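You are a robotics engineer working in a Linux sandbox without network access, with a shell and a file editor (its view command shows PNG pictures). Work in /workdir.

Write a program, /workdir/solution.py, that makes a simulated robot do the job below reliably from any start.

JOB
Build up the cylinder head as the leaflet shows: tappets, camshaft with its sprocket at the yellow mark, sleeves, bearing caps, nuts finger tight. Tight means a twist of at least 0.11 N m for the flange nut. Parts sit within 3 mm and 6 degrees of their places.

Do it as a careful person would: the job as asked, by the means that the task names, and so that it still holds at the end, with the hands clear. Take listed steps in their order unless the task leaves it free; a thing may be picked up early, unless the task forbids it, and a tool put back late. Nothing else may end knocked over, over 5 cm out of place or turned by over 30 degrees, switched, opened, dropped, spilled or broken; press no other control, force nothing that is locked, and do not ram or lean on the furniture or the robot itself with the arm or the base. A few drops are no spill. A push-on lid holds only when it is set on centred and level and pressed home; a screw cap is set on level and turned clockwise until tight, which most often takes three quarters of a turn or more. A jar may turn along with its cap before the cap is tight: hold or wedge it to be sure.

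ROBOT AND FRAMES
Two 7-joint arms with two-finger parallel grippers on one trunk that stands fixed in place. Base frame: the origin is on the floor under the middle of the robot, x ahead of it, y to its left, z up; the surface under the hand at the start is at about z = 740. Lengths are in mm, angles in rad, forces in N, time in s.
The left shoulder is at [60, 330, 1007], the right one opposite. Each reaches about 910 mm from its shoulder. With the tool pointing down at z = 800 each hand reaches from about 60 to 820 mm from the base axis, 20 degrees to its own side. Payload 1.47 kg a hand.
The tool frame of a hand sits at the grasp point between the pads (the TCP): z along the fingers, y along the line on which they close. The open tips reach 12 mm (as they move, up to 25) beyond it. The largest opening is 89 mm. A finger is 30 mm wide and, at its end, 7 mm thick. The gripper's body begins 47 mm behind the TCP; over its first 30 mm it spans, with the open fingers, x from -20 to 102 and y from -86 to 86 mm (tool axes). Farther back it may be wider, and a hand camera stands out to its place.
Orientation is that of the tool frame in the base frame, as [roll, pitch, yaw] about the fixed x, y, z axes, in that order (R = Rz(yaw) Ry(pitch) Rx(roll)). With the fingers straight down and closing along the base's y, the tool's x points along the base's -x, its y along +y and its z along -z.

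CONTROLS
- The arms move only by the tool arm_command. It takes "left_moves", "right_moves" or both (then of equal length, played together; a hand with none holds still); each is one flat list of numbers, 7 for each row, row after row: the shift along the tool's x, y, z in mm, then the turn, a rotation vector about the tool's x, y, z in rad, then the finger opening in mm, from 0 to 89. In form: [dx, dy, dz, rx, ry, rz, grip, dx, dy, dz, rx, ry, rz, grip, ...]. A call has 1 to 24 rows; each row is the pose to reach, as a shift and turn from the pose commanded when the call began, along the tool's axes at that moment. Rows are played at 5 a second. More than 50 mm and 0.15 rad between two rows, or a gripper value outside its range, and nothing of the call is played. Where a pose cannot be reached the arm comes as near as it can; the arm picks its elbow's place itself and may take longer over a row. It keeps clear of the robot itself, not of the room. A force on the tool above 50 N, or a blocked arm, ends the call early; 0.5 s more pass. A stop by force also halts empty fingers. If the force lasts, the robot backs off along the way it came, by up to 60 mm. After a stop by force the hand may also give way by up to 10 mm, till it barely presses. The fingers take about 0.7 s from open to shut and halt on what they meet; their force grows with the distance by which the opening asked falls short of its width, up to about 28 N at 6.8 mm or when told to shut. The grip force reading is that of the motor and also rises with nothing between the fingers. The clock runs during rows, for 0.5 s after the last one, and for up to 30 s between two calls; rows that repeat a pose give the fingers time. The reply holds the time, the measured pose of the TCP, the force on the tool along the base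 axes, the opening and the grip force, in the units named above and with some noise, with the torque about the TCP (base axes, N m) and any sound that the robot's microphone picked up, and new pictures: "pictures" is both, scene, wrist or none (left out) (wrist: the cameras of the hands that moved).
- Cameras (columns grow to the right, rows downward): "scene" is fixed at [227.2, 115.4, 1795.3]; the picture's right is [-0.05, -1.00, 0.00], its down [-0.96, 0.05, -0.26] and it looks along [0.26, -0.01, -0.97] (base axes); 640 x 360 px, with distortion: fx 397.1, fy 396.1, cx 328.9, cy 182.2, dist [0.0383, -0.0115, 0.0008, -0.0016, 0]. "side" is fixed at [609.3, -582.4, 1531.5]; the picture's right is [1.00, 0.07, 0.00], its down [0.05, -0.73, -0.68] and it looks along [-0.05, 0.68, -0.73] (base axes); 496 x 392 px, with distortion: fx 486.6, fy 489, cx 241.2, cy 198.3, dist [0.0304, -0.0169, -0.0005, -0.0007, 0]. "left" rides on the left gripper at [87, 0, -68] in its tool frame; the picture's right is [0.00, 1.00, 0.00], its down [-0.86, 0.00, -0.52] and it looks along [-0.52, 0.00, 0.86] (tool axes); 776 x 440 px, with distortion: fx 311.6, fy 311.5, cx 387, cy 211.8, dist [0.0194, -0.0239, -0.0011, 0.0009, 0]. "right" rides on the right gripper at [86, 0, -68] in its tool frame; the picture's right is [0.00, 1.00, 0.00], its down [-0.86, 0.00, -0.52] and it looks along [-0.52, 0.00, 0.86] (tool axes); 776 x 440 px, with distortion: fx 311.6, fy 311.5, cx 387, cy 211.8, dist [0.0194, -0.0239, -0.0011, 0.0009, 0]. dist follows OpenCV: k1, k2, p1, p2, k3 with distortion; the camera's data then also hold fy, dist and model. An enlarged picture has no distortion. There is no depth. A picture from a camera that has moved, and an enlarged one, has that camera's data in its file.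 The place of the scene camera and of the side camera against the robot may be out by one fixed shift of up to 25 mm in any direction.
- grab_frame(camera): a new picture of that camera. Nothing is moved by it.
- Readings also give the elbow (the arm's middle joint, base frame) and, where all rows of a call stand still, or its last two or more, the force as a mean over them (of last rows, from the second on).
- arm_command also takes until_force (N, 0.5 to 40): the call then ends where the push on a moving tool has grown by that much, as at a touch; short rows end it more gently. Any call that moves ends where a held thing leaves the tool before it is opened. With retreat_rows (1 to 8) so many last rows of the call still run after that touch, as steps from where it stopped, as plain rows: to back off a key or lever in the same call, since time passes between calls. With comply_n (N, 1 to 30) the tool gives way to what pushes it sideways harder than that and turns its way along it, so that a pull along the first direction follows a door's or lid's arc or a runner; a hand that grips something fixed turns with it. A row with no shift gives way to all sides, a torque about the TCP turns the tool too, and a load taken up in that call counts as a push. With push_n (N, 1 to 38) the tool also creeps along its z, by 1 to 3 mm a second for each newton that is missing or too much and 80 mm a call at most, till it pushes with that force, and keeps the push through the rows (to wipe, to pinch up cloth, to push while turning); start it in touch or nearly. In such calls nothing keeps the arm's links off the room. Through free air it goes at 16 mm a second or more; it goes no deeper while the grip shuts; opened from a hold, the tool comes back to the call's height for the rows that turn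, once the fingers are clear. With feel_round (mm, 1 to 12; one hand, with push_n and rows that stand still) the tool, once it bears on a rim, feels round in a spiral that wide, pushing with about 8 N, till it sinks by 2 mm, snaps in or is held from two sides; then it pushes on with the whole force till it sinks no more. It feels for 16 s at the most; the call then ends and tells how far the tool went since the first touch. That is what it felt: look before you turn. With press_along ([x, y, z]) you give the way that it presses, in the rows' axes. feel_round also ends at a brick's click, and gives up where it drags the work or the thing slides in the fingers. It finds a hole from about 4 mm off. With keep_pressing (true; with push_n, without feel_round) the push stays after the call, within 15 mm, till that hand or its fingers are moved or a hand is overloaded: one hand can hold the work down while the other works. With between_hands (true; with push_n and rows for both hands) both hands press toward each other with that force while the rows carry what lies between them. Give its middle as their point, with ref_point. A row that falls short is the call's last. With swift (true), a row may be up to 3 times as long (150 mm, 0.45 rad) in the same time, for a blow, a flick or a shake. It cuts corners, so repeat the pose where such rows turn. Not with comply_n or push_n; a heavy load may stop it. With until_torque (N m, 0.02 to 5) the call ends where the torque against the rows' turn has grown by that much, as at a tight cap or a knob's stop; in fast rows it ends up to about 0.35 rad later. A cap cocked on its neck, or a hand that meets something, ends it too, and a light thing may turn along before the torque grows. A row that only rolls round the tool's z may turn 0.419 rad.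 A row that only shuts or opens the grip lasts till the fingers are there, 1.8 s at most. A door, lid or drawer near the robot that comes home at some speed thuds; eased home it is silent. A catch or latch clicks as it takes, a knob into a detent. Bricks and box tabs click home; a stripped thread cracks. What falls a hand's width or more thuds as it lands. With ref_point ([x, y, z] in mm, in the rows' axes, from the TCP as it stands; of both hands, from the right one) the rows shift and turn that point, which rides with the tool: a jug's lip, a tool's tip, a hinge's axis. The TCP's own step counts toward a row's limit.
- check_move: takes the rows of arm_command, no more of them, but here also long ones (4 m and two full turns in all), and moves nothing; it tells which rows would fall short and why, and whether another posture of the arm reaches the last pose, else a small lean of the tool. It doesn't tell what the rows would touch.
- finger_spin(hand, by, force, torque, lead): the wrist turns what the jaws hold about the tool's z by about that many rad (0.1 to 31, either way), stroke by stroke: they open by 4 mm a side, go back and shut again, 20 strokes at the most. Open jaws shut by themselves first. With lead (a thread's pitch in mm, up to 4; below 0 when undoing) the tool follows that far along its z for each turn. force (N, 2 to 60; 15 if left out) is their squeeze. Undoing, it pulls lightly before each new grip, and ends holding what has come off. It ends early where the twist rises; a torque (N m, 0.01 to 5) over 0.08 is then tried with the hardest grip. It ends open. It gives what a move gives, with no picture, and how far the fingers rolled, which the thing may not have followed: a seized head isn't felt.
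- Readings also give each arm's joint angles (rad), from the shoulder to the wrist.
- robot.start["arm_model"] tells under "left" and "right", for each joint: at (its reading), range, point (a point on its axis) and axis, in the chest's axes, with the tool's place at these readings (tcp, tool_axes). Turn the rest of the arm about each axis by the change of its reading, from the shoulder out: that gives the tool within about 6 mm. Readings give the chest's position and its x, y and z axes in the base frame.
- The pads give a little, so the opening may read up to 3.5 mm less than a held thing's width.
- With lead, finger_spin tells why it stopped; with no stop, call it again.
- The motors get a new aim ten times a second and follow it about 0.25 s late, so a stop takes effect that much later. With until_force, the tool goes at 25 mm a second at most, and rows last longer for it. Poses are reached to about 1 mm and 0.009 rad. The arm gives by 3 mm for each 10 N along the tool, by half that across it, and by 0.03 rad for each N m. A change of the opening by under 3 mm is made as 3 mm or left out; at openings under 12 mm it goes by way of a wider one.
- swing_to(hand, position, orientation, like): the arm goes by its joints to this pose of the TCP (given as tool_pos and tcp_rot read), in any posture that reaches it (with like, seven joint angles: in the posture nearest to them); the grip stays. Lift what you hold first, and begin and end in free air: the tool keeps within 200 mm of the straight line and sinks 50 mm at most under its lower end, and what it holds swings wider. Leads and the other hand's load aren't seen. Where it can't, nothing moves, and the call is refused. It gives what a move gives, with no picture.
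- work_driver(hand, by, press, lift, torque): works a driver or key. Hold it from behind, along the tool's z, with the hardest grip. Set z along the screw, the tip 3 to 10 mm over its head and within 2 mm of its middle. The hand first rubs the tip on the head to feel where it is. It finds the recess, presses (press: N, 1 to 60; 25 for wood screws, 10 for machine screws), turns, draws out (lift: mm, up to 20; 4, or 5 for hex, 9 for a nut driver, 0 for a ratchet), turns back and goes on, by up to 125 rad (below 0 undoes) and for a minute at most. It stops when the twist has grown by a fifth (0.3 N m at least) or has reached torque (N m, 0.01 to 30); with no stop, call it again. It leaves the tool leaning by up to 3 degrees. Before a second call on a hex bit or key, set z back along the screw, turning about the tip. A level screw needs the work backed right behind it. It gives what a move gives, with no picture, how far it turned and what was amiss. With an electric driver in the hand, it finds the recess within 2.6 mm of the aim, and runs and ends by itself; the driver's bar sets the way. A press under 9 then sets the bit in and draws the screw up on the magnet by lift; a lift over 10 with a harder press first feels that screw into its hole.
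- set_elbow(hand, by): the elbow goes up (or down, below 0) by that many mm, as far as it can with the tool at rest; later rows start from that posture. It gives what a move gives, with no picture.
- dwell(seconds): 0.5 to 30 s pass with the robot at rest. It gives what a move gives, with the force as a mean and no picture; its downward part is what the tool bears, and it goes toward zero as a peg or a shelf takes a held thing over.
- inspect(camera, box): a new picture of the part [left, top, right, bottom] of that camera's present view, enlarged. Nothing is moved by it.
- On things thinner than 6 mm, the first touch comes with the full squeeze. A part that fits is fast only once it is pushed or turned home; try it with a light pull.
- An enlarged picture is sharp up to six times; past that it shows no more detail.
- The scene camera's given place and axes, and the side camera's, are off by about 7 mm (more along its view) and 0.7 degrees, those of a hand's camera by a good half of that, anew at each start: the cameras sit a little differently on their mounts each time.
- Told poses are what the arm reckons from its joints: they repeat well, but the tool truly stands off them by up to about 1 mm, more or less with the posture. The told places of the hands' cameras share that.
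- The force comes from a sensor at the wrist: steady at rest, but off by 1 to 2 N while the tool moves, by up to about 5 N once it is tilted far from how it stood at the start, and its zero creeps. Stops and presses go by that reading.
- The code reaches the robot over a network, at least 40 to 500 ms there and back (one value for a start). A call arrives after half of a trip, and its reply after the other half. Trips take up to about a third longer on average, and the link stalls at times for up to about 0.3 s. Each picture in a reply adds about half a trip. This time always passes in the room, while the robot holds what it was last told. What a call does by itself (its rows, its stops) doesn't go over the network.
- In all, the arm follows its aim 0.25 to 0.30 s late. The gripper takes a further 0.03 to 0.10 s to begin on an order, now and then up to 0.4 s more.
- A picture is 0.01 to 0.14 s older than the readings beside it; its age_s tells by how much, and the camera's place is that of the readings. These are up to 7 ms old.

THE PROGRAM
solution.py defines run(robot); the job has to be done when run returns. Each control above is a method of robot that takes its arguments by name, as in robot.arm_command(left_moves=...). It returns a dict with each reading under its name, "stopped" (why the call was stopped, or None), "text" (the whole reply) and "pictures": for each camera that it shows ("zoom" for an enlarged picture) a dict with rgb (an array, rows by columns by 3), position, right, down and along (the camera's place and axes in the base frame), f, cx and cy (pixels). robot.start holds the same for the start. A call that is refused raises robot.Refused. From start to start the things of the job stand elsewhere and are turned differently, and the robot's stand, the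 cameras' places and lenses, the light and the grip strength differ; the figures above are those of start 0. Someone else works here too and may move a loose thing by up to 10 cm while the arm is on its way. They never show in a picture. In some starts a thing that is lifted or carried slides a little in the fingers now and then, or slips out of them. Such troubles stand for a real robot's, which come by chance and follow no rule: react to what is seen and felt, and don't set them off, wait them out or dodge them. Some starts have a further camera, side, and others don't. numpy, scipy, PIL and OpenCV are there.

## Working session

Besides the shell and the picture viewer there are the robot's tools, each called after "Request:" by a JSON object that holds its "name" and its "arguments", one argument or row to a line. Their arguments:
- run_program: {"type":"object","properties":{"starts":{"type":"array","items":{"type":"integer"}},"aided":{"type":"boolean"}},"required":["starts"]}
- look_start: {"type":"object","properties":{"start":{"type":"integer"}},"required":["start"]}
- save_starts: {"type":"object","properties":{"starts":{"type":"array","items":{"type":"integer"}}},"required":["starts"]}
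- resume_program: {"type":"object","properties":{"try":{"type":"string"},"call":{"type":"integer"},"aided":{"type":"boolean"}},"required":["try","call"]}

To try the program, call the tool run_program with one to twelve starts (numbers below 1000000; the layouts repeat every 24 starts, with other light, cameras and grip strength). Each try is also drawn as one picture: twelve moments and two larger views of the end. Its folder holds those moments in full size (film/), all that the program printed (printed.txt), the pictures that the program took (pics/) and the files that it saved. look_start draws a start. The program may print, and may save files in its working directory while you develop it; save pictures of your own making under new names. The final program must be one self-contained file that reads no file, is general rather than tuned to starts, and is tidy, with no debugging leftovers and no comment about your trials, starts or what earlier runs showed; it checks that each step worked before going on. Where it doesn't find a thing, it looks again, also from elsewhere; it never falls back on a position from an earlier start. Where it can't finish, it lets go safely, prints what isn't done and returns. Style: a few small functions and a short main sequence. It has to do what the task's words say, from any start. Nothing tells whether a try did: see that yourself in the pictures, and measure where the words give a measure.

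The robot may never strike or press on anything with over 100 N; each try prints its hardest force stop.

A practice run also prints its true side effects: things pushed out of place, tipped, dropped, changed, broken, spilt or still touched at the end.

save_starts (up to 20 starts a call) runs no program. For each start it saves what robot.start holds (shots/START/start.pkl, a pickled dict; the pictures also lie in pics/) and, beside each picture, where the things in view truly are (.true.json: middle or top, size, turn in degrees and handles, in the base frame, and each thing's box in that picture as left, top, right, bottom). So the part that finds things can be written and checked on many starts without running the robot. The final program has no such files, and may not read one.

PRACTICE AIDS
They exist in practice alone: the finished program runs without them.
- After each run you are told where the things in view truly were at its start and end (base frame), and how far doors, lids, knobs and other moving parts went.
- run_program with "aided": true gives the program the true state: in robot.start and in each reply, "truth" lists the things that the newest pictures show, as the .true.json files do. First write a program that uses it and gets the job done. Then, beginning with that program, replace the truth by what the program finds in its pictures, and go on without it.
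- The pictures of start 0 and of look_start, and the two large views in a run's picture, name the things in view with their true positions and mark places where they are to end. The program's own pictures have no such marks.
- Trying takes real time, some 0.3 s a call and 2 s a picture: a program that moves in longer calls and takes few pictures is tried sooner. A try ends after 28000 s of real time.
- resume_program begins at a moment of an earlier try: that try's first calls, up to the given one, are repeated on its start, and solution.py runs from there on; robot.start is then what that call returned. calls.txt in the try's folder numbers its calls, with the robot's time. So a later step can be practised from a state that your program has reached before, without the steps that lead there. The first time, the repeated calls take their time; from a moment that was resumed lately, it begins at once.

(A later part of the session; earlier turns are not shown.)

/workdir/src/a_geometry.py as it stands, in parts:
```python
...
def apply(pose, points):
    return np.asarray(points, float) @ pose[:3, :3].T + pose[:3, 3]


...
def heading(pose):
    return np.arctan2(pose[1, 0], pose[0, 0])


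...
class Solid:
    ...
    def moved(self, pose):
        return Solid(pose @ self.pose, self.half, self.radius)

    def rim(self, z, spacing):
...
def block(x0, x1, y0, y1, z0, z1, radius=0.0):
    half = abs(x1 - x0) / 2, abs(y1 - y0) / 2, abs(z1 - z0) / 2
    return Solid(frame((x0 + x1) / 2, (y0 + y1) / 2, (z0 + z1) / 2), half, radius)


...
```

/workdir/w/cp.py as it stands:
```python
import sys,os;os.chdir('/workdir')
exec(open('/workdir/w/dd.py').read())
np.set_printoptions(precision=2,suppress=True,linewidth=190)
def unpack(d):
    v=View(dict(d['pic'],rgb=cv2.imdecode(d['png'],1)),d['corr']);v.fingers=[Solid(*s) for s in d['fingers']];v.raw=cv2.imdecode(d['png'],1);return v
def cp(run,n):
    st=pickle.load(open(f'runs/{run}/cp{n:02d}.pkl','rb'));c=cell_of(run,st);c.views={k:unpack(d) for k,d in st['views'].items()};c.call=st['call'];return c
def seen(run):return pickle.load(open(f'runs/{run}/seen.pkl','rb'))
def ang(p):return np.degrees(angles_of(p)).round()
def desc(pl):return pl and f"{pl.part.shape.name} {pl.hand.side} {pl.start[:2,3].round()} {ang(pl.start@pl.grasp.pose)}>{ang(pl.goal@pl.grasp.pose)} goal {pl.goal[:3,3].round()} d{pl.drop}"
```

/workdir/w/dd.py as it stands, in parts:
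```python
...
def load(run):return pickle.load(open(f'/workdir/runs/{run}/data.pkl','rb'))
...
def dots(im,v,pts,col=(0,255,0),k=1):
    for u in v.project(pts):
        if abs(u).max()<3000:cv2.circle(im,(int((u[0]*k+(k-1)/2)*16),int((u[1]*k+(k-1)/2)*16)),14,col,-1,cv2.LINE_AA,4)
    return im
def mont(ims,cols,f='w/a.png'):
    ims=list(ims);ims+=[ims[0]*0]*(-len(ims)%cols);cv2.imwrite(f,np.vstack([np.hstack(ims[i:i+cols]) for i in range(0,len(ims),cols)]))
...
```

View /workdir/w/m.png

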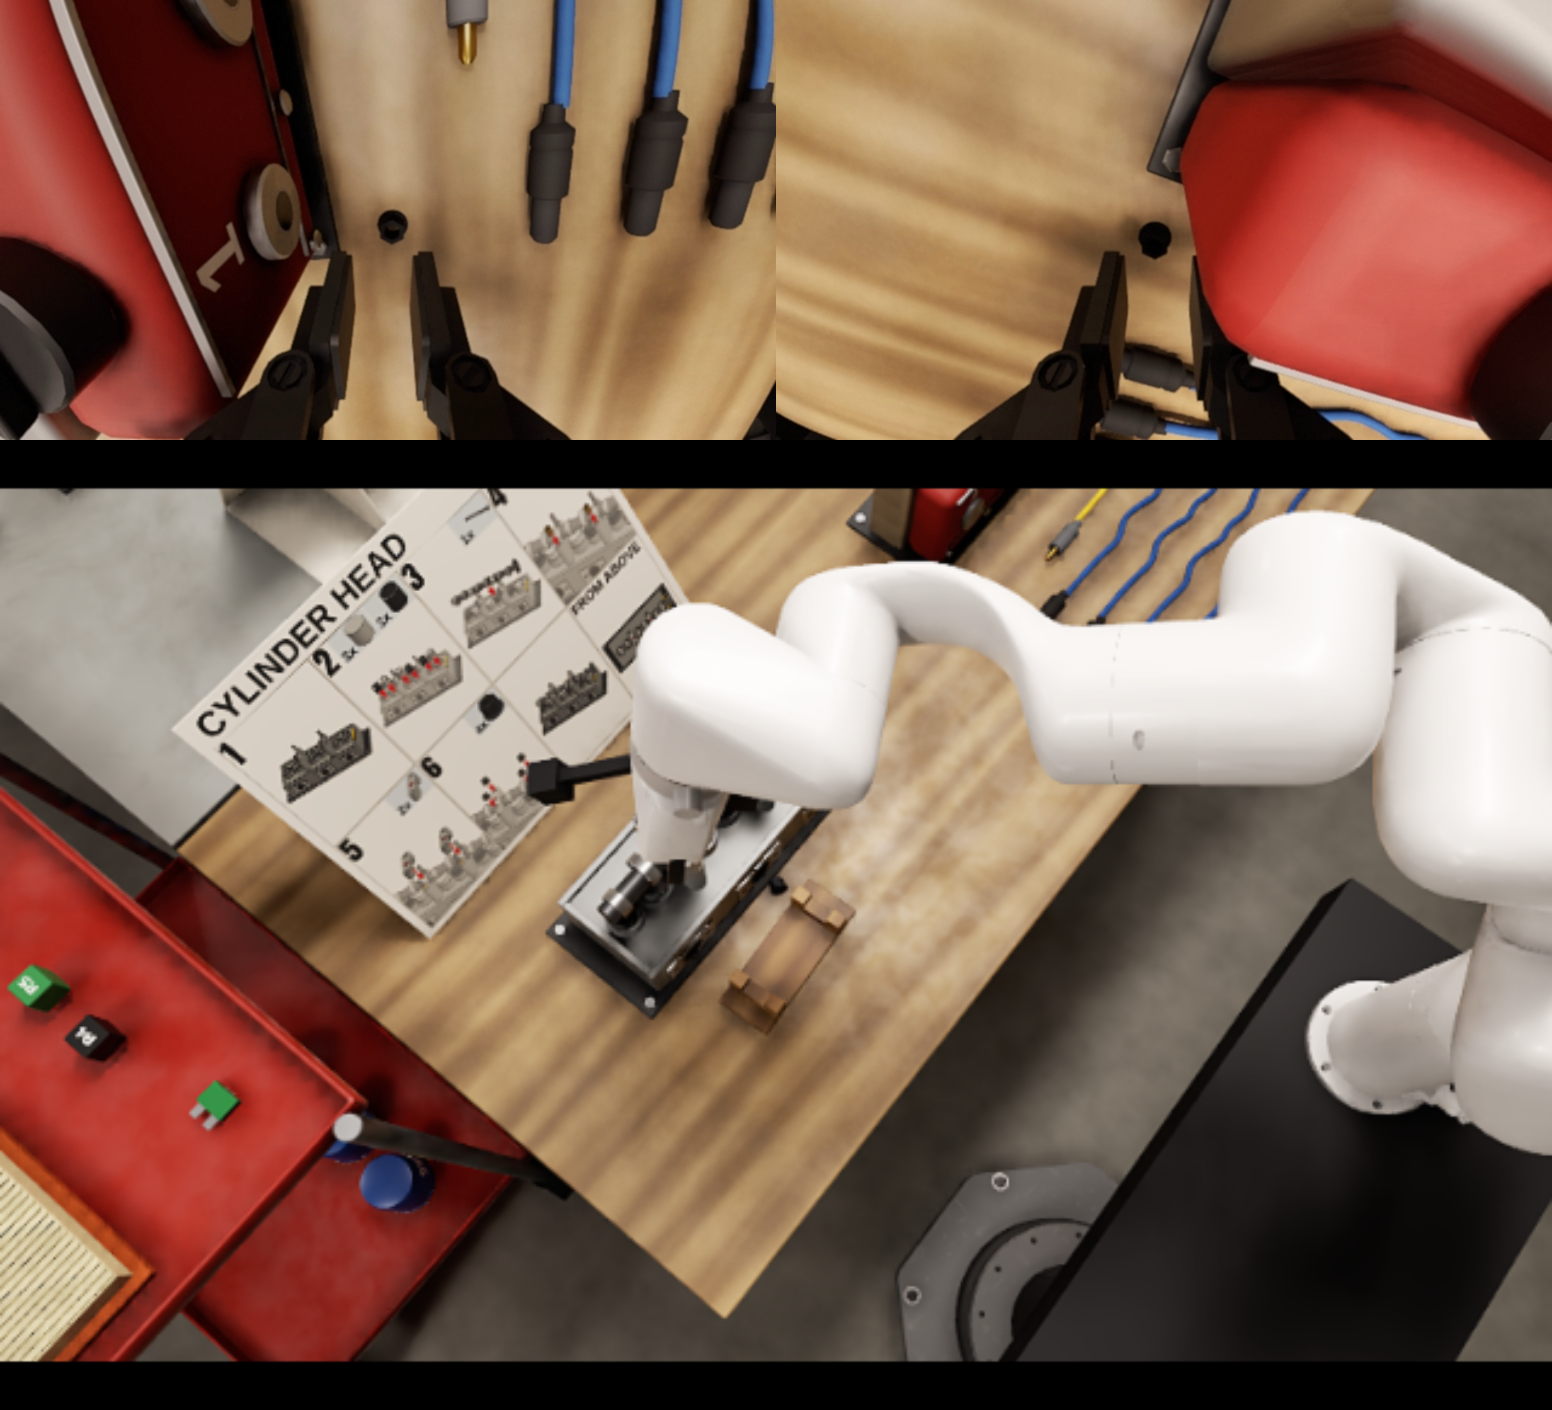

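```bash
cd /workdir; cat w/layouts.py w/dd.py; ls shots/8 shots/8/pics; sed -n 262,317p src/a_geometry.py
```

```text
import json,glob,numpy as np
HC={0:(676,90),1:(682,-4),2:(689,-60),3:(619,-18),4:(705,2),5:(696,-36),6:(686,-31),7:(642,-86),8:(675,-99),9:(704,80),10:(669,-3),11:(680,29),12:(734,-41),13:(741,3),14:(551,-88),15:(719,82),16:(692,-75),17:(591,-99),18:(671,-70),19:(652,-123),20:(484,-69),21:(743,18),22:(766,-20),23:(668,-94)}
def things(s):
    out={}
    for f in sorted(glob.glob(f'shots/{s}/pics/*.true.json')):
        for t in json.load(open(f))['things']:
            out[(t['name'],tuple(t.get('centre',t.get('top',()))))]=t
    return list(out.values())
if __name__=='__main__':
    for s in range(24):
        T=things(s);row={}
        for t in T:
            c=t.get('centre')
            if c is None:continue
            row.setdefault(t['name'],[]).append((int(c[0]-HC[s][0]),int(c[1]-HC[s][1]))+((int(t['yaw']),) if t['name'] in('camshaft','bearing cap') else ()))
        print(s,HC[s],' '.join(k[0]+k.split()[-1][:2]+':'+''.join(str(x).replace(' ','') for x in v) for k,v in sorted(row.items()) if k in('small tappet','large tappet','camshaft','bearing cap','dowel sleeve','flange nut')))
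    print(set(t['name'] for s in range(24) for t in things(s)))
import sys;exec(open('/workdir/w/plan1.py').read().split("if __name__")[0].replace('def search_for(*a):pass',''))
DEBUG=lambda *a:0
SH={s.name:s for s in(SMALL_TAPPET,LARGE_TAPPET,SLEEVE,CAP,NUT,CAMSHAFT)}
def load(run):return pickle.load(open(f'/workdir/runs/{run}/data.pkl','rb'))
def rgb(d):return cv2.imdecode(d['png'],1)
def view(d):
    v=View(dict(d['pic'],rgb=rgb(d)),d['corr']);v.fingers=[s.moved(d['tool']) for s in finger_solids(d['gap'])];v.raw=rgb(d);return v
def cell_of(run,st):
    r=R();r.start=pickle.load(open(f'shots/{int(run.split("start")[1])%24}/start.pkl','rb'));c=Cell(r);c.head=st['head']
    c.loose=[Part(SH[n],p) for n,p in st['loose']];c.mounted=[Part(SH[n],p) for n,p in st['mounted']];c.rest=[Solid(*s) for s in st['rest']];c.found=[Part(SH[n],p) for n,p in st.get('found',[])]
    for h in c.hands:h.head=c.head
    return c
def dots(im,v,pts,col=(0,255,0),k=1):
    for u in v.project(pts):
        if abs(u).max()<3000:cv2.circle(im,(int((u[0]*k+(k-1)/2)*16),int((u[1]*k+(k-1)/2)*16)),14,col,-1,cv2.LINE_AA,4)
    return im
def mont(ims,cols,f='w/a.png'):
    ims=list(ims);ims+=[ims[0]*0]*(-len(ims)%cols);cv2.imwrite(f,np.vstack([np.hstack(ims[i:i+cols]) for i in range(0,len(ims),cols)]))
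RUNS=[f'029_start{s}' for s in(9,13,15,16,17,19,23,3)]
shots/8:
pics
start.pkl

shots/8/pics:
000_left.json
000_left.png
000_left.true.json
000_right.json
000_right.png
000_right.true.json
000_scene.json
000_scene.png
000_scene.true.json
000_side.json
000_side.png
000_side.true.json
    edges = [s.rim(end * s.half[2], 9.0) for s in solids for end in (-1, 1)]
    for x, angle in zip(BORES, np.radians([266, 26, 146, 26, 146, 266])):
        solids = solids + [rod(13, x - 6, x + 6), rod(7, x - 6, x + 6, 12 * np.cos(angle), 12 * np.sin(angle))]
        edges += [lobe_outline(x - 6, angle), lobe_outline(x + 6, angle)]
    return Shape("camshaft", solids, np.vstack(edges), 0, cylinders, np.radians(np.arange(0, 360, 3)))


HEAD, CAMSHAFT, SLEEVE, CAP, NUT = head_shape(), camshaft_shape(), sleeve_shape(), cap_shape(), nut_shape()
SMALL_TAPPET, LARGE_TAPPET = tappet_shape("small tappet", 14.0), tappet_shape("large tappet", 16.5)


@dataclass(eq=False)
class Part:
    shape: Shape
    pose: np.ndarray

    @property
    def solids(self):
        return self.shape.placed(self.pose)

    @property
    def middle(self):
        return self.shape.middle(self.pose)

    @property
    def upright(self):
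        return self.pose[2, 2] > 0.9


SEATS = [   # in the head's frame and in the leaflet's order; of the tappets, the cramped ones come first
    *(Part(SMALL_TAPPET if BORES[x] < 15 else LARGE_TAPPET, frame(x, 0, 61)) for x in (19, -19, 81, -81, -119, 119)),
    Part(CAMSHAFT, frame(0, 0, 110)),
    *(Part(SLEEVE, frame(x, -STUD_Y, 105)) for x in TOWERS),
    *(Part(CAP, frame(x, 0, 111)) for x in TOWERS),
    *(Part(NUT, frame(x, y, 131)) for y in (STUD_Y, -STUD_Y) for x in TOWERS),
]


def tip_length(gap):
    """How far the finger tips stand out beyond the TCP; they swing on 55 mm links."""
    return np.sqrt(55 ** 2 - (gap / 2 - 9) ** 2) - 30


def finger_solids(gap):
    tip, solids = tip_length(gap), []
    for side in (-1, 1):
        for width, thickness, near, far in (15, 7, 0, 45), (8, 13, 11, 30), (14, 20, 27, 60), (8, 31, 38, 60):
            solids.append(block(-width, width, side * gap / 2, side * (gap / 2 + thickness), tip - far, tip - near))
    return solids


def body_solids(gap):
    """The finger links, the gripper's housing with the box on its back, and the camera."""
    links = 52 + 0.45 * gap
    return [block(-8, 8, -links, links, -80, -32), block(-22, 28, -52, 52, -85, -47), block(-37, 38, -52, 52, -200, -85),
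            block(-56, -28, -17, 17, -125, -86), block(70, 110, -25, 25, -110, -55)]
```

```bash
cd /workdir && cat > w/eng.py <<'E'
exec(open('/workdir/w/cp.py').read())
import glob
runs={}
for f in sorted(glob.glob('runs/03[037]_start*/cp00.pkl')):
    r=f.split('/')[1];runs[int(r.split('start')[1])%24]=r
E
python3 - <<'E'
exec(open('/workdir/w/eng.py').read())
print(sorted(runs))
ims=[]
for k in sorted(runs):
    c=cp(runs[k],0);v=c.views[(240,0)]
    im=v.raw[:,:,::-1].copy()
    for x in (300,400,500):dots(im,v,apply(c.head,[[x,y,0] for y in range(-100,301,10)]))
    for y in (0,100):dots(im,v,apply(c.head,[[x,y,0] for x in range(300,601,10)]),(255,255,0))
    im=cv2.resize(im[:,336:],(308,308));cv2.putText(im,f'{k} {np.degrees(heading(c.head))+90:.0f}',(5,20),0,.7,(255,255,255),2);ims.append(im)
    print(k,[tuple(apply(inv(c.head),p.middle)[:2].astype(int).tolist()) for p in c.loose if apply(inv(c.head),p.middle)[0]>230])
mont(ims,5,'w/m.png')
E
```

```text
[0, 1, 2, 3, 4, 5, 6, 7, 8, 9, 10, 11, 12, 13, 15, 16, 17, 19, 20, 21, 22, 23]
0 [(260, -69), (296, -96), (297, -15)]
1 [(244, 52), (308, -59)]
2 [(275, -42), (333, -54)]
3 [(293, -130), (284, 4)]
4 [(294, -169), (250, 109), (317, 42)]
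5 [(287, -18), (241, -48)]
6 [(288, -142)]
7 [(282, -60), (396, -62), (297, -148), (300, -8)]
8 [(235, 31), (387, -28)]
9 [(295, -48), (307, 65)]
10 [(257, 42), (245, -72), (321, -34), (273, -165), (299, 127)]
11 [(282, -97), (234, -13), (233, -60), (269, -185)]
12 [(266, -137), (328, -42)]
13 [(264, 14), (242, -114), (269, -188), (230, -62)]
15 [(316, -41)]
16 [(335, -105)]
17 [(250, -106), (317, 0)]
19 [(277, -225), (242, -57)]
20 [(275, -97)]
21 [(252, -153), (264, -206), (231, -51), (296, 11)]
22 [(283, -62), (250, -198), (238, -57)]
23 [(252, -226), (247, -141), (306, -71)]
```

View /workdir/w/m.png

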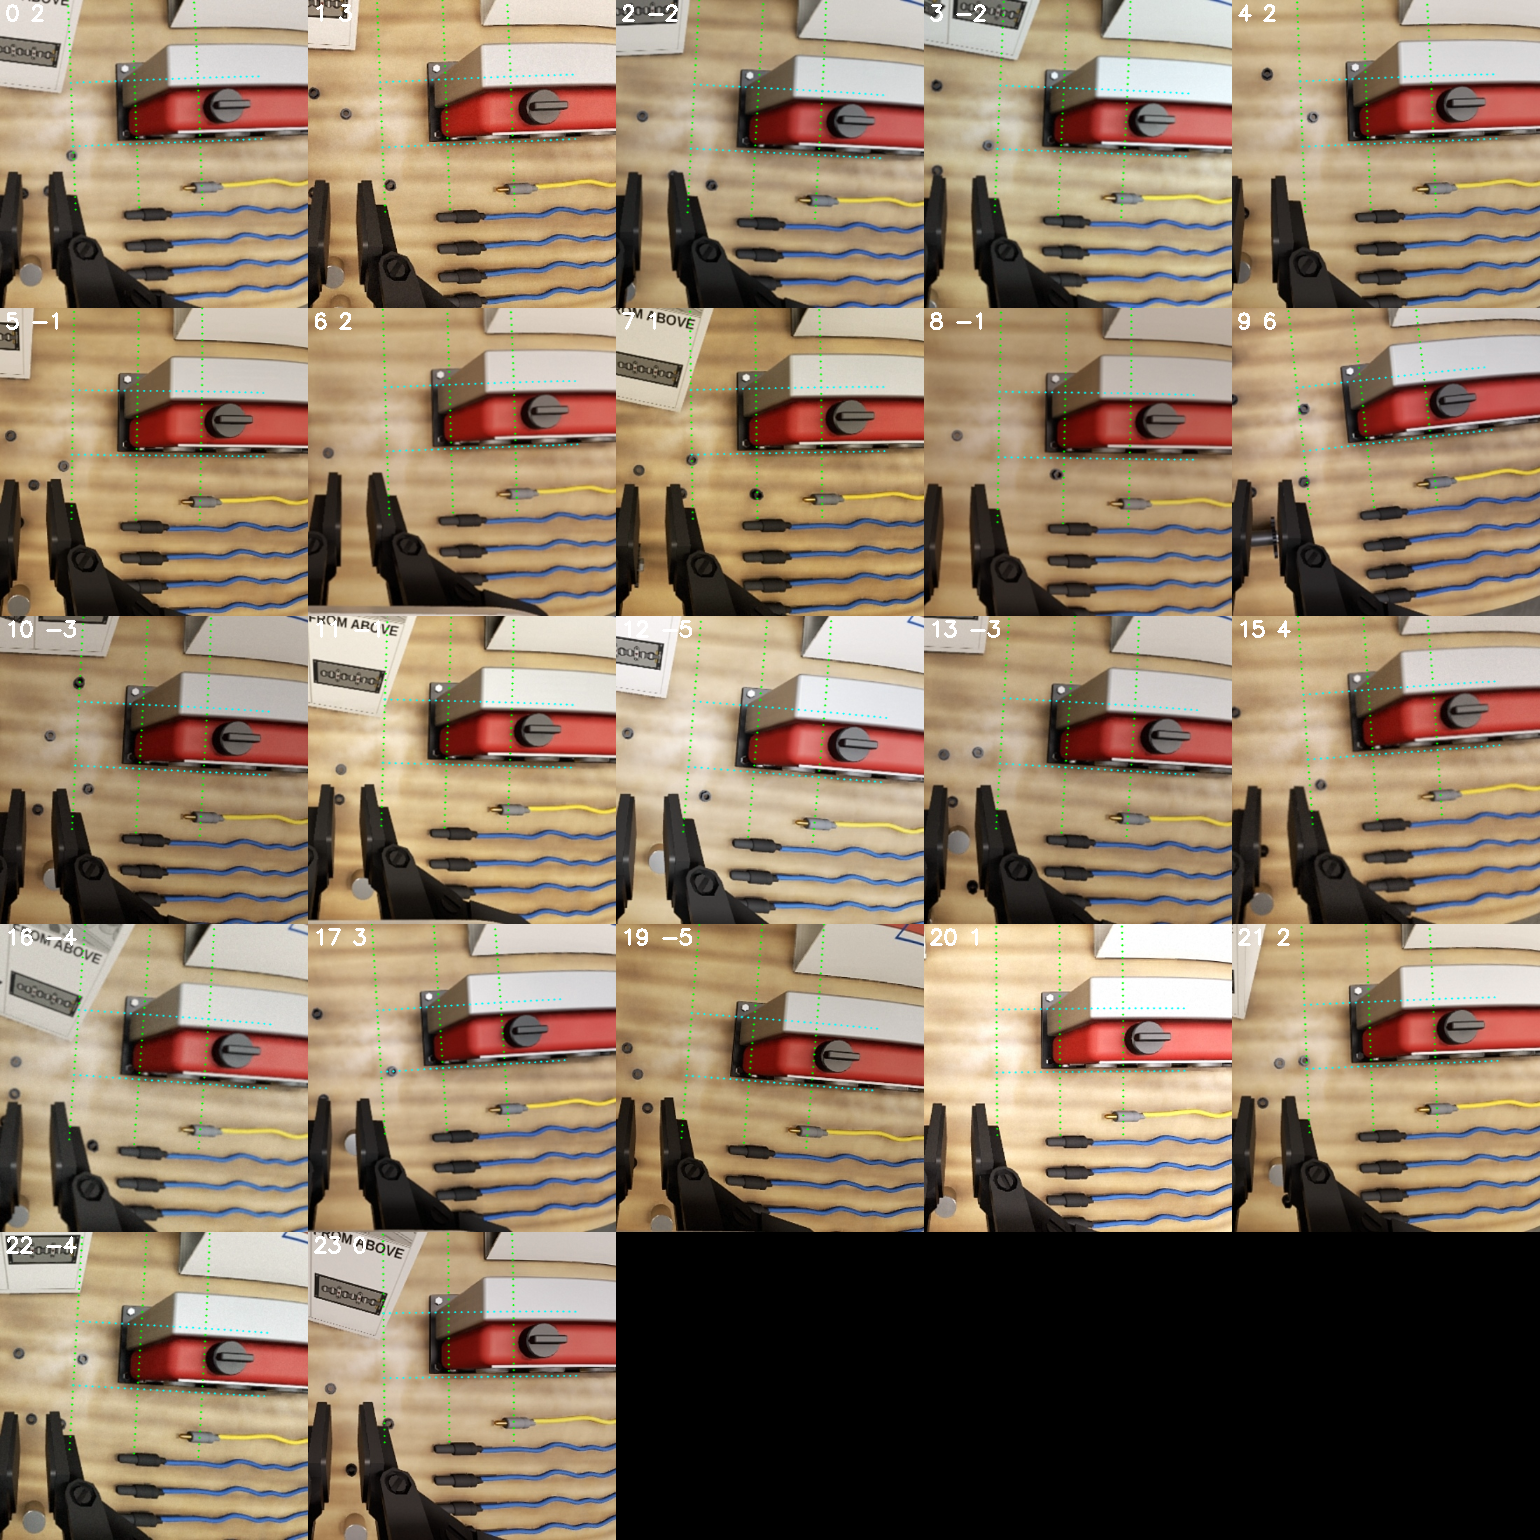

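```bash
cd /workdir && python3 - <<'E'
exec(open('/workdir/w/eng.py').read())
S=seen('041_start32');c=cp('037_start32',0)
vs=[unpack(S[5]),unpack(S[10]),c.views[(240,0)],c.views[(140,-230)]]
sol=[block(372,700,7,127,0,6),block(392,700,15,118,0,110)]
ims=[]
for v in vs:
    im=v.raw[:,:,::-1].copy()
    for s,col in zip(sol,((0,255,0),(255,255,0))):
        s=s.moved(c.head)
        for z in (-1,1):dots(im,v,s.rim(z*s.half[2],5)[:,:3],col)
    ims.append(im)
mont(ims,2,'w/m.png')
E
```

```text
(no output)
```

View /workdir/w/m.png

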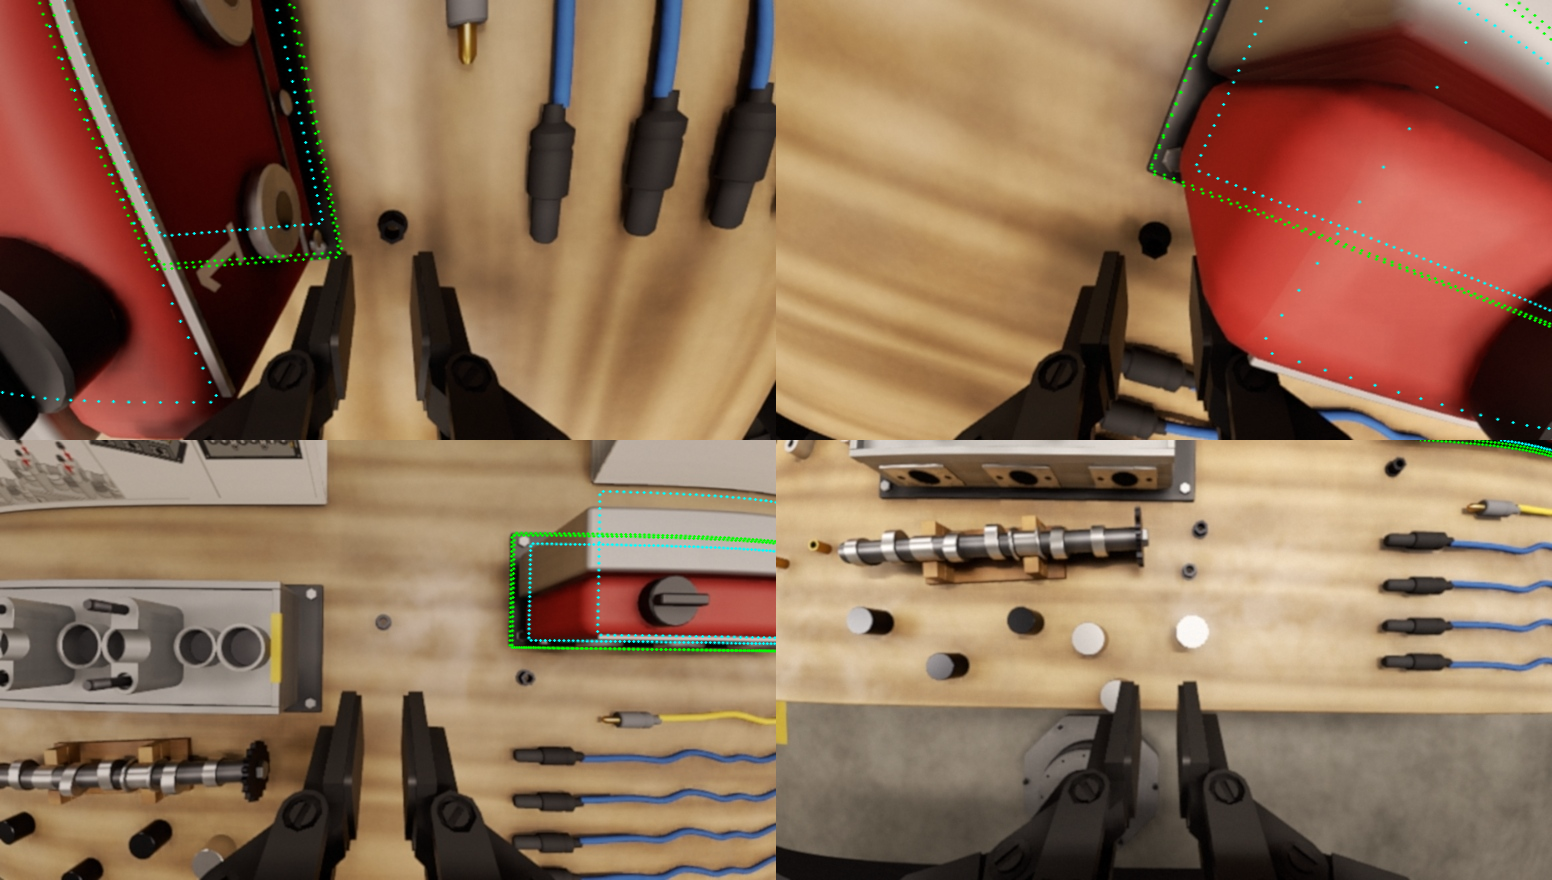

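```bash
cd /workdir && grep -H TROUBLE runs/02[3-8]*/printed.txt runs/03[037]*/printed.txt | cut -c1-150; python3 - <<'E'
import pickle
s=pickle.load(open('/workdir/shots/0/start.pkl','rb'))
m=s['arm_model']['right'];print(m.keys() if isinstance(m,dict) else m)
for k,v in m.items():print(k,v)
E
cat w/d6.py; cat w/plan1.py
```

```text
runs/023_start0/printed.txt:TROUBLE 236 insert the left arm was stopped in row 15 (left hand): the held thing left the tool; the commanded pose is now
runs/023_start0/printed.txt:TROUBLE 272 choose no sleeve was found
runs/024_start1/printed.txt:TROUBLE 249 mount the sleeve is not home
runs/024_start10/printed.txt:TROUBLE 204 mount the sleeve is not home
runs/024_start14/printed.txt:TROUBLE 60 pick a part has been moved
runs/024_start2/printed.txt:TROUBLE 79 pick a part has been moved
runs/024_start3/printed.txt:TROUBLE 214 mount the sleeve is not home
runs/024_start4/printed.txt:TROUBLE 239 mount the sleeve is not home
runs/024_start5/printed.txt:TROUBLE 78 pick a part has been moved
runs/024_start5/printed.txt:TROUBLE 228 mount the sleeve is not home
runs/024_start7/printed.txt:TROUBLE 217 pick a part has been moved
runs/025_start11/printed.txt:TROUBLE 233 press_home the sleeve cannot be pressed home
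runs/025_start18/printed.txt:TROUBLE 57 pick a part has been moved
runs/025_start18/printed.txt:TROUBLE 257 press_home the sleeve cannot be pressed home
runs/025_start6/printed.txt:TROUBLE 239 press_home the sleeve cannot be pressed home
runs/025_start8/printed.txt:TROUBLE 112 pick a part has been moved
runs/025_start8/printed.txt:TROUBLE 268 press_home the sleeve cannot be pressed home
runs/028_start12/printed.txt:TROUBLE 64 insert the right arm was stopped in row 5 (right hand): the held thing left the tool; the commanded pose is no
runs/028_start12/printed.txt:TROUBLE 156 choose no small tappet was found where it can be taken
runs/028_start20/printed.txt:TROUBLE 295 insert the left arm was stopped in row 16 (left hand): the held thing left the tool; the commanded pose is no
runs/028_start20/printed.txt:TROUBLE 330 pick the nut is no longer where it was
runs/028_start20/printed.txt:TROUBLE 345 pick the nut is no longer where it was
runs/028_start20/printed.txt:TROUBLE 356 pick the nut is no longer where it was
runs/028_start20/printed.txt:TROUBLE 809 choose no nut was found where it can be taken
runs/028_start21/printed.txt:TROUBLE 56 pick a part has been moved
runs/028_start21/printed.txt:TROUBLE 70 insert the left arm was stopped in row 4 (left hand): the held thing left the tool; the commanded pose is now 
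runs/028_start21/printed.txt:TROUBLE 195 choose no small tappet was found where it can be taken
runs/028_start22/printed.txt:TROUBLE 115 pick a part has been moved
runs/028_start22/printed.txt:TROUBLE 128 pick a part has been moved
runs/028_start22/printed.txt:TROUBLE 258 pick a part has been moved
runs/028_start22/printed.txt:TROUBLE 438 pick a part has been moved
runs/028_start22/printed.txt:TROUBLE 494 mount the fingers lost the nut
runs/030_start12/printed.txt:TROUBLE 322 pick the right arm was stopped in row 3 (right hand): the held thing left the tool; the commanded pose is now
runs/030_start12/printed.txt:TROUBLE 359 insert the left arm was stopped in row 7 (left hand): the held thing left the tool; the commanded pose is now
runs/030_start16/printed.txt:TROUBLE 125 pick the left arm was stopped in row 3 (left hand): the held thing left the tool; the commanded pose is now t
runs/030_start16/printed.txt:TROUBLE 215 pick the right arm fell short
runs/030_start16/printed.txt:TROUBLE 304 pick a part has been moved
runs/030_start16/printed.txt:TROUBLE 651 insert the right arm was stopped in row 7 (right hand): the held thing left the tool; the commanded pose is n
runs/030_start16/printed.txt:TROUBLE 897 mount no nut could be brought onto its seat
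runs/030_start21/printed.txt:TROUBLE 467 pick a part has been moved
runs/030_start22/printed.txt:TROUBLE 104 insert the large tappet does not go onto its seat
runs/030_start22/printed.txt:TROUBLE 215 pick a part has been moved
runs/033_start33/printed.txt:TROUBLE 117 insert the left arm was stopped in row 10 (left hand): the held thing left the tool; the commanded pose is no
runs/033_start33/printed.txt:TROUBLE 657 choose no nut was found where it can be taken
runs/033_start37/printed.txt:TROUBLE 379 mount the bearing cap is not home
runs/033_start39/printed.txt:TROUBLE 118 pick the fingers missed the large tappet
runs/033_start40/printed.txt:TROUBLE 426 choose no bearing cap was found where it can be taken
runs/033_start43/printed.txt:TROUBLE 267 pick a part has been moved
runs/033_start44/printed.txt:TROUBLE 89 pick a part has been moved
runs/033_start44/printed.txt:TROUBLE 141 insert the left arm was stopped in row 21 (left hand): the held thing left the tool; the commanded pose is no
runs/033_start44/printed.txt:TROUBLE 179 mount the left arm refused: it found no way there; nothing moved
runs/037_start24/printed.txt:TROUBLE 116 pick a part has been moved
runs/037_start26/printed.txt:TROUBLE 76 pick a part has been moved
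runs/037_start30/printed.txt:TROUBLE 300 mount the sleeve is not home
runs/037_start31/printed.txt:TROUBLE 563 pick the fingers met something above the nut
runs/037_start32/printed.txt:TROUBLE 400 screw_down the fingers lost the nut
runs/037_start32/printed.txt:TROUBLE 550 screw_down the fingers lost the nut
runs/037_start32/printed.txt:TROUBLE 566 screw_down the fingers lost the nut
runs/037_start32/printed.txt:TROUBLE 582 screw_down the fingers lost the nut
runs/037_start32/printed.txt:TROUBLE 598 screw_down the fingers lost the nut
runs/037_start32/printed.txt:TROUBLE 600 tighten the nut does not get tight
runs/037_start34/printed.txt:TROUBLE 58 pick a part has been moved
runs/037_start34/printed.txt:TROUBLE 65 pick a part has been moved
runs/037_start35/printed.txt:TROUBLE 124 insert the left arm was stopped in row 5 (left hand): the held thing left the tool; the commanded pose is now
dict_keys(['at', 'range', 'point', 'axis', 'slides', 'tcp', 'tool_axes'])
at [0.78784, -0.27035, -0.12723, 2.0347, -0.03421, 1.37619, -2.46929]
range [[-3.05433, 3.05433], [-2.02458, 2.05949], [-3.05433, 3.05433], [-0.05236, 3.15905], [-3.05433, 3.05433], [-1.65806, 3.10669], [-3.05433, 3.05433]]
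point [[60.0, -330.0, 0.0], [60.0, -330.0, 0.0], [4.8, -385.5, 282.4], [44.9, -354.6, 296.3], [321.3, -138.2, 305.8], [321.3, -138.2, 305.8], [380.7, -90.9, 208.7]]
axis [[0.0, 0.0, 1.0], [-0.7089, 0.7053, 0.0], [-0.1884, -0.1894, 0.9637], [-0.6169, 0.7863, 0.0339], [0.7677, 0.6107, -0.1941], [-0.6225, 0.7826, 0.0003], [-0.0008, -0.0003, -1.0]]
slides [False, False, False, False, False, False, False]
tcp [380.6, -90.9, 58.9]
tool_axes [[-1.0, 0.0004, 0.0008], [0.0004, 1.0, -0.0003], [-0.0008, -0.0003, -1.0]]
exec(open('w/dd.py').read())
rng=np.random.default_rng(int(sys.argv[1]))
def show(c,q):
    c.loose.append(q);t0=time.time();row=[]
    for k in range(4):
        pl=plan_righting(c,q)
        if not pl:row.append('NONE');break
        g=apply(inv(pl.grasp.pose),q.shape.middle(np.eye(4)))
        row.append(f"{pl.hand.side[0]} w{pl.grasp.width:.0f}{'E' if abs(pl.grasp.pose[2,1])>.5 else ''} b{pl.grasp.cost/3:.0f} {np.degrees(angles_of(pl.start@pl.grasp.pose)).astype(int)}>{np.degrees(angles_of(pl.goal@pl.grasp.pose)).astype(int)} s{pl.grasp.spare} d{pl.drop} z{pl.goal[2,2]:.1f}")
        c.loose.remove(q);p=pl.goal;z=p[2,2];want=0 if z>.75 or z<-.8 and q.shape is SLEEVE else np.pi if z<-.8 else 1.8 if q.shape is NUT else QUARTER
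        ax=np.cross([0,0,1],p[:3,2]+[1e-4,0,0]);p=from_twist(np.r_[0,0,0,unit(ax)*(want-np.arccos(np.clip(z,-1,1)))])@p
        q=Part(q.shape,q.shape.laid(p,np.r_[q.shape.middle(pl.goal)[:2],BENCH]));c.loose.append(q)
        if q.upright:break
    c.loose.remove(q);return ' | '.join(row)+' t%.0f'%(time.time()-t0)
for n in range(int(sys.argv[2])):
    s=int(rng.integers(24));c=make(s);shape=[NUT,SLEEVE,CAP,NUT][n%4];k={NUT:11,SLEEVE:7,CAP:9}[shape]
    cam=[p for p in c.loose if p.shape is CAMSHAFT][0];c.mounted=SEATS[:k];c.loose=[p for p in c.loose if p.shape not in [x.shape for x in c.mounted]]
    src=[p for p in c.loose if p.shape is shape][rng.integers(2)];c.loose.remove(src)
    tilt=[frame(roll=1.83) if shape is NUT else frame(pitch=QUARTER),frame(pitch=np.pi)][int(rng.random()<.3)]
    while 1:
        f=rng.random();pt=src.pose[:3,3]*(1-f)+c.head[:3,3]*f+np.r_[rng.normal(size=2)*25,0];x,y,_=apply(inv(c.head),pt)
        pt[2]=BENCH+(58 if abs(x)<142 and abs(y)<51 else 0);pose=shape.laid(frame(yaw=rng.random()*7)@tilt,pt)
        if y<70 and distance_to(c.solids())(apply(pose,shape.edges[:,:3])+[0,0,.6]).min()>.5:break
    print(s,shape.name[:3],(int(x),int(y)),'z%.0f'%pose[2,2],show(c,Part(shape,pose)),flush=True)
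import sys,time,pickle,glob;sys.path.insert(0,'w')
for f in sorted(glob.glob('src/[a-z]_*.py')):exec(open(f).read())
import layouts
np.set_printoptions(precision=1,suppress=True,linewidth=170)
NAME={'small tappet':SMALL_TAPPET,'large tappet':LARGE_TAPPET,'dowel sleeve':SLEEVE,'bearing cap':CAP,'flange nut':NUT,'camshaft':CAMSHAFT}
class R:pass
def make(s):
    r=R();r.start=pickle.load(open(f'shots/{s}/start.pkl','rb'));c=Cell(r)
    for t in layouts.things(s):
        if t['name'] in NAME:
            p=frame(*t['centre'][:2],BENCH,np.radians(t['yaw']))
            if t['name']=='camshaft':p=p@frame(-15.5,0,34);c.rest=[x.moved(p) for x in CAMSHAFT_REST];yaw=t['yaw']
            if t['name']=='flange nut':p=p@frame(yaw=np.pi/6)
            c.note(Part(NAME[t['name']],p))
    c.head=frame(*layouts.HC[s],BENCH,np.radians(-90+(yaw+90)*.6));return c if s!=22 else (setattr(c,'head',frame(766.7,-19.2,BENCH,np.radians(-93.9))) or c)
def search_for(*a):pass
if __name__=='__main__':
  for s in map(int,sys.argv[1:]):
    c=make(s);row=[];t=time.time()
    for seat in SEATS:
        for leg in range(4):
            try:pl=choose(c,seat)
            except Trouble as e:
                row.append(seat.shape.name[:3]+':NONE('+str(e)[-8:]+')');ps=[p for p in c.loose if p.shape is seat.shape]
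                if ps:c.loose.remove(ps[0])
                break
            cost=plan_move(c,pl.part,pl.goal if pl.on_bench else c.head@seat.pose,HANDLING[pl.part.shape])[0]
            a,b=[np.degrees(angles_of(x@pl.grasp.pose)) for x in(pl.start,pl.goal)];c.loose.remove(pl.part)
            pl.held=inv(pl.grasp.pose);pl.hand.aim=raised(pl.start@pl.grasp.pose,20);way=plan_way(c,pl,raised(pl.goal,25 if pl.on_bench else HANDLING[seat.shape].entry+10)@pl.grasp.pose)
            W='[%s k%.0f]'%(' '.join('%.0f'%((way[int(k*(len(way)-1))]@pl.held)[2,3]-BENCH) for k in(0,.33,.66,1)),min(map(pl.hand.comfort,way)))
            row.append(f"{chr(42)*int(pl.on_bench)}{pl.part.shape.name[:2]}:{pl.hand.side[0]}{max(abs(a[:2])):.0f}d{pl.drop}c{cost:.0f}")
            if not pl.on_bench:
                if seat.shape is SLEEVE:
                    g=plan_press(c,seat)[1];row[-1]+='P'+('NONE' if g is None else '%.0f'%np.degrees(angles_of(g.pose)[1]))
                break
            c.loose.append(Part(pl.part.shape,pl.goal))
        c.mounted.append(seat)
    print(s,' '.join(row),'t%.0f'%(time.time()-t),flush=True)
```

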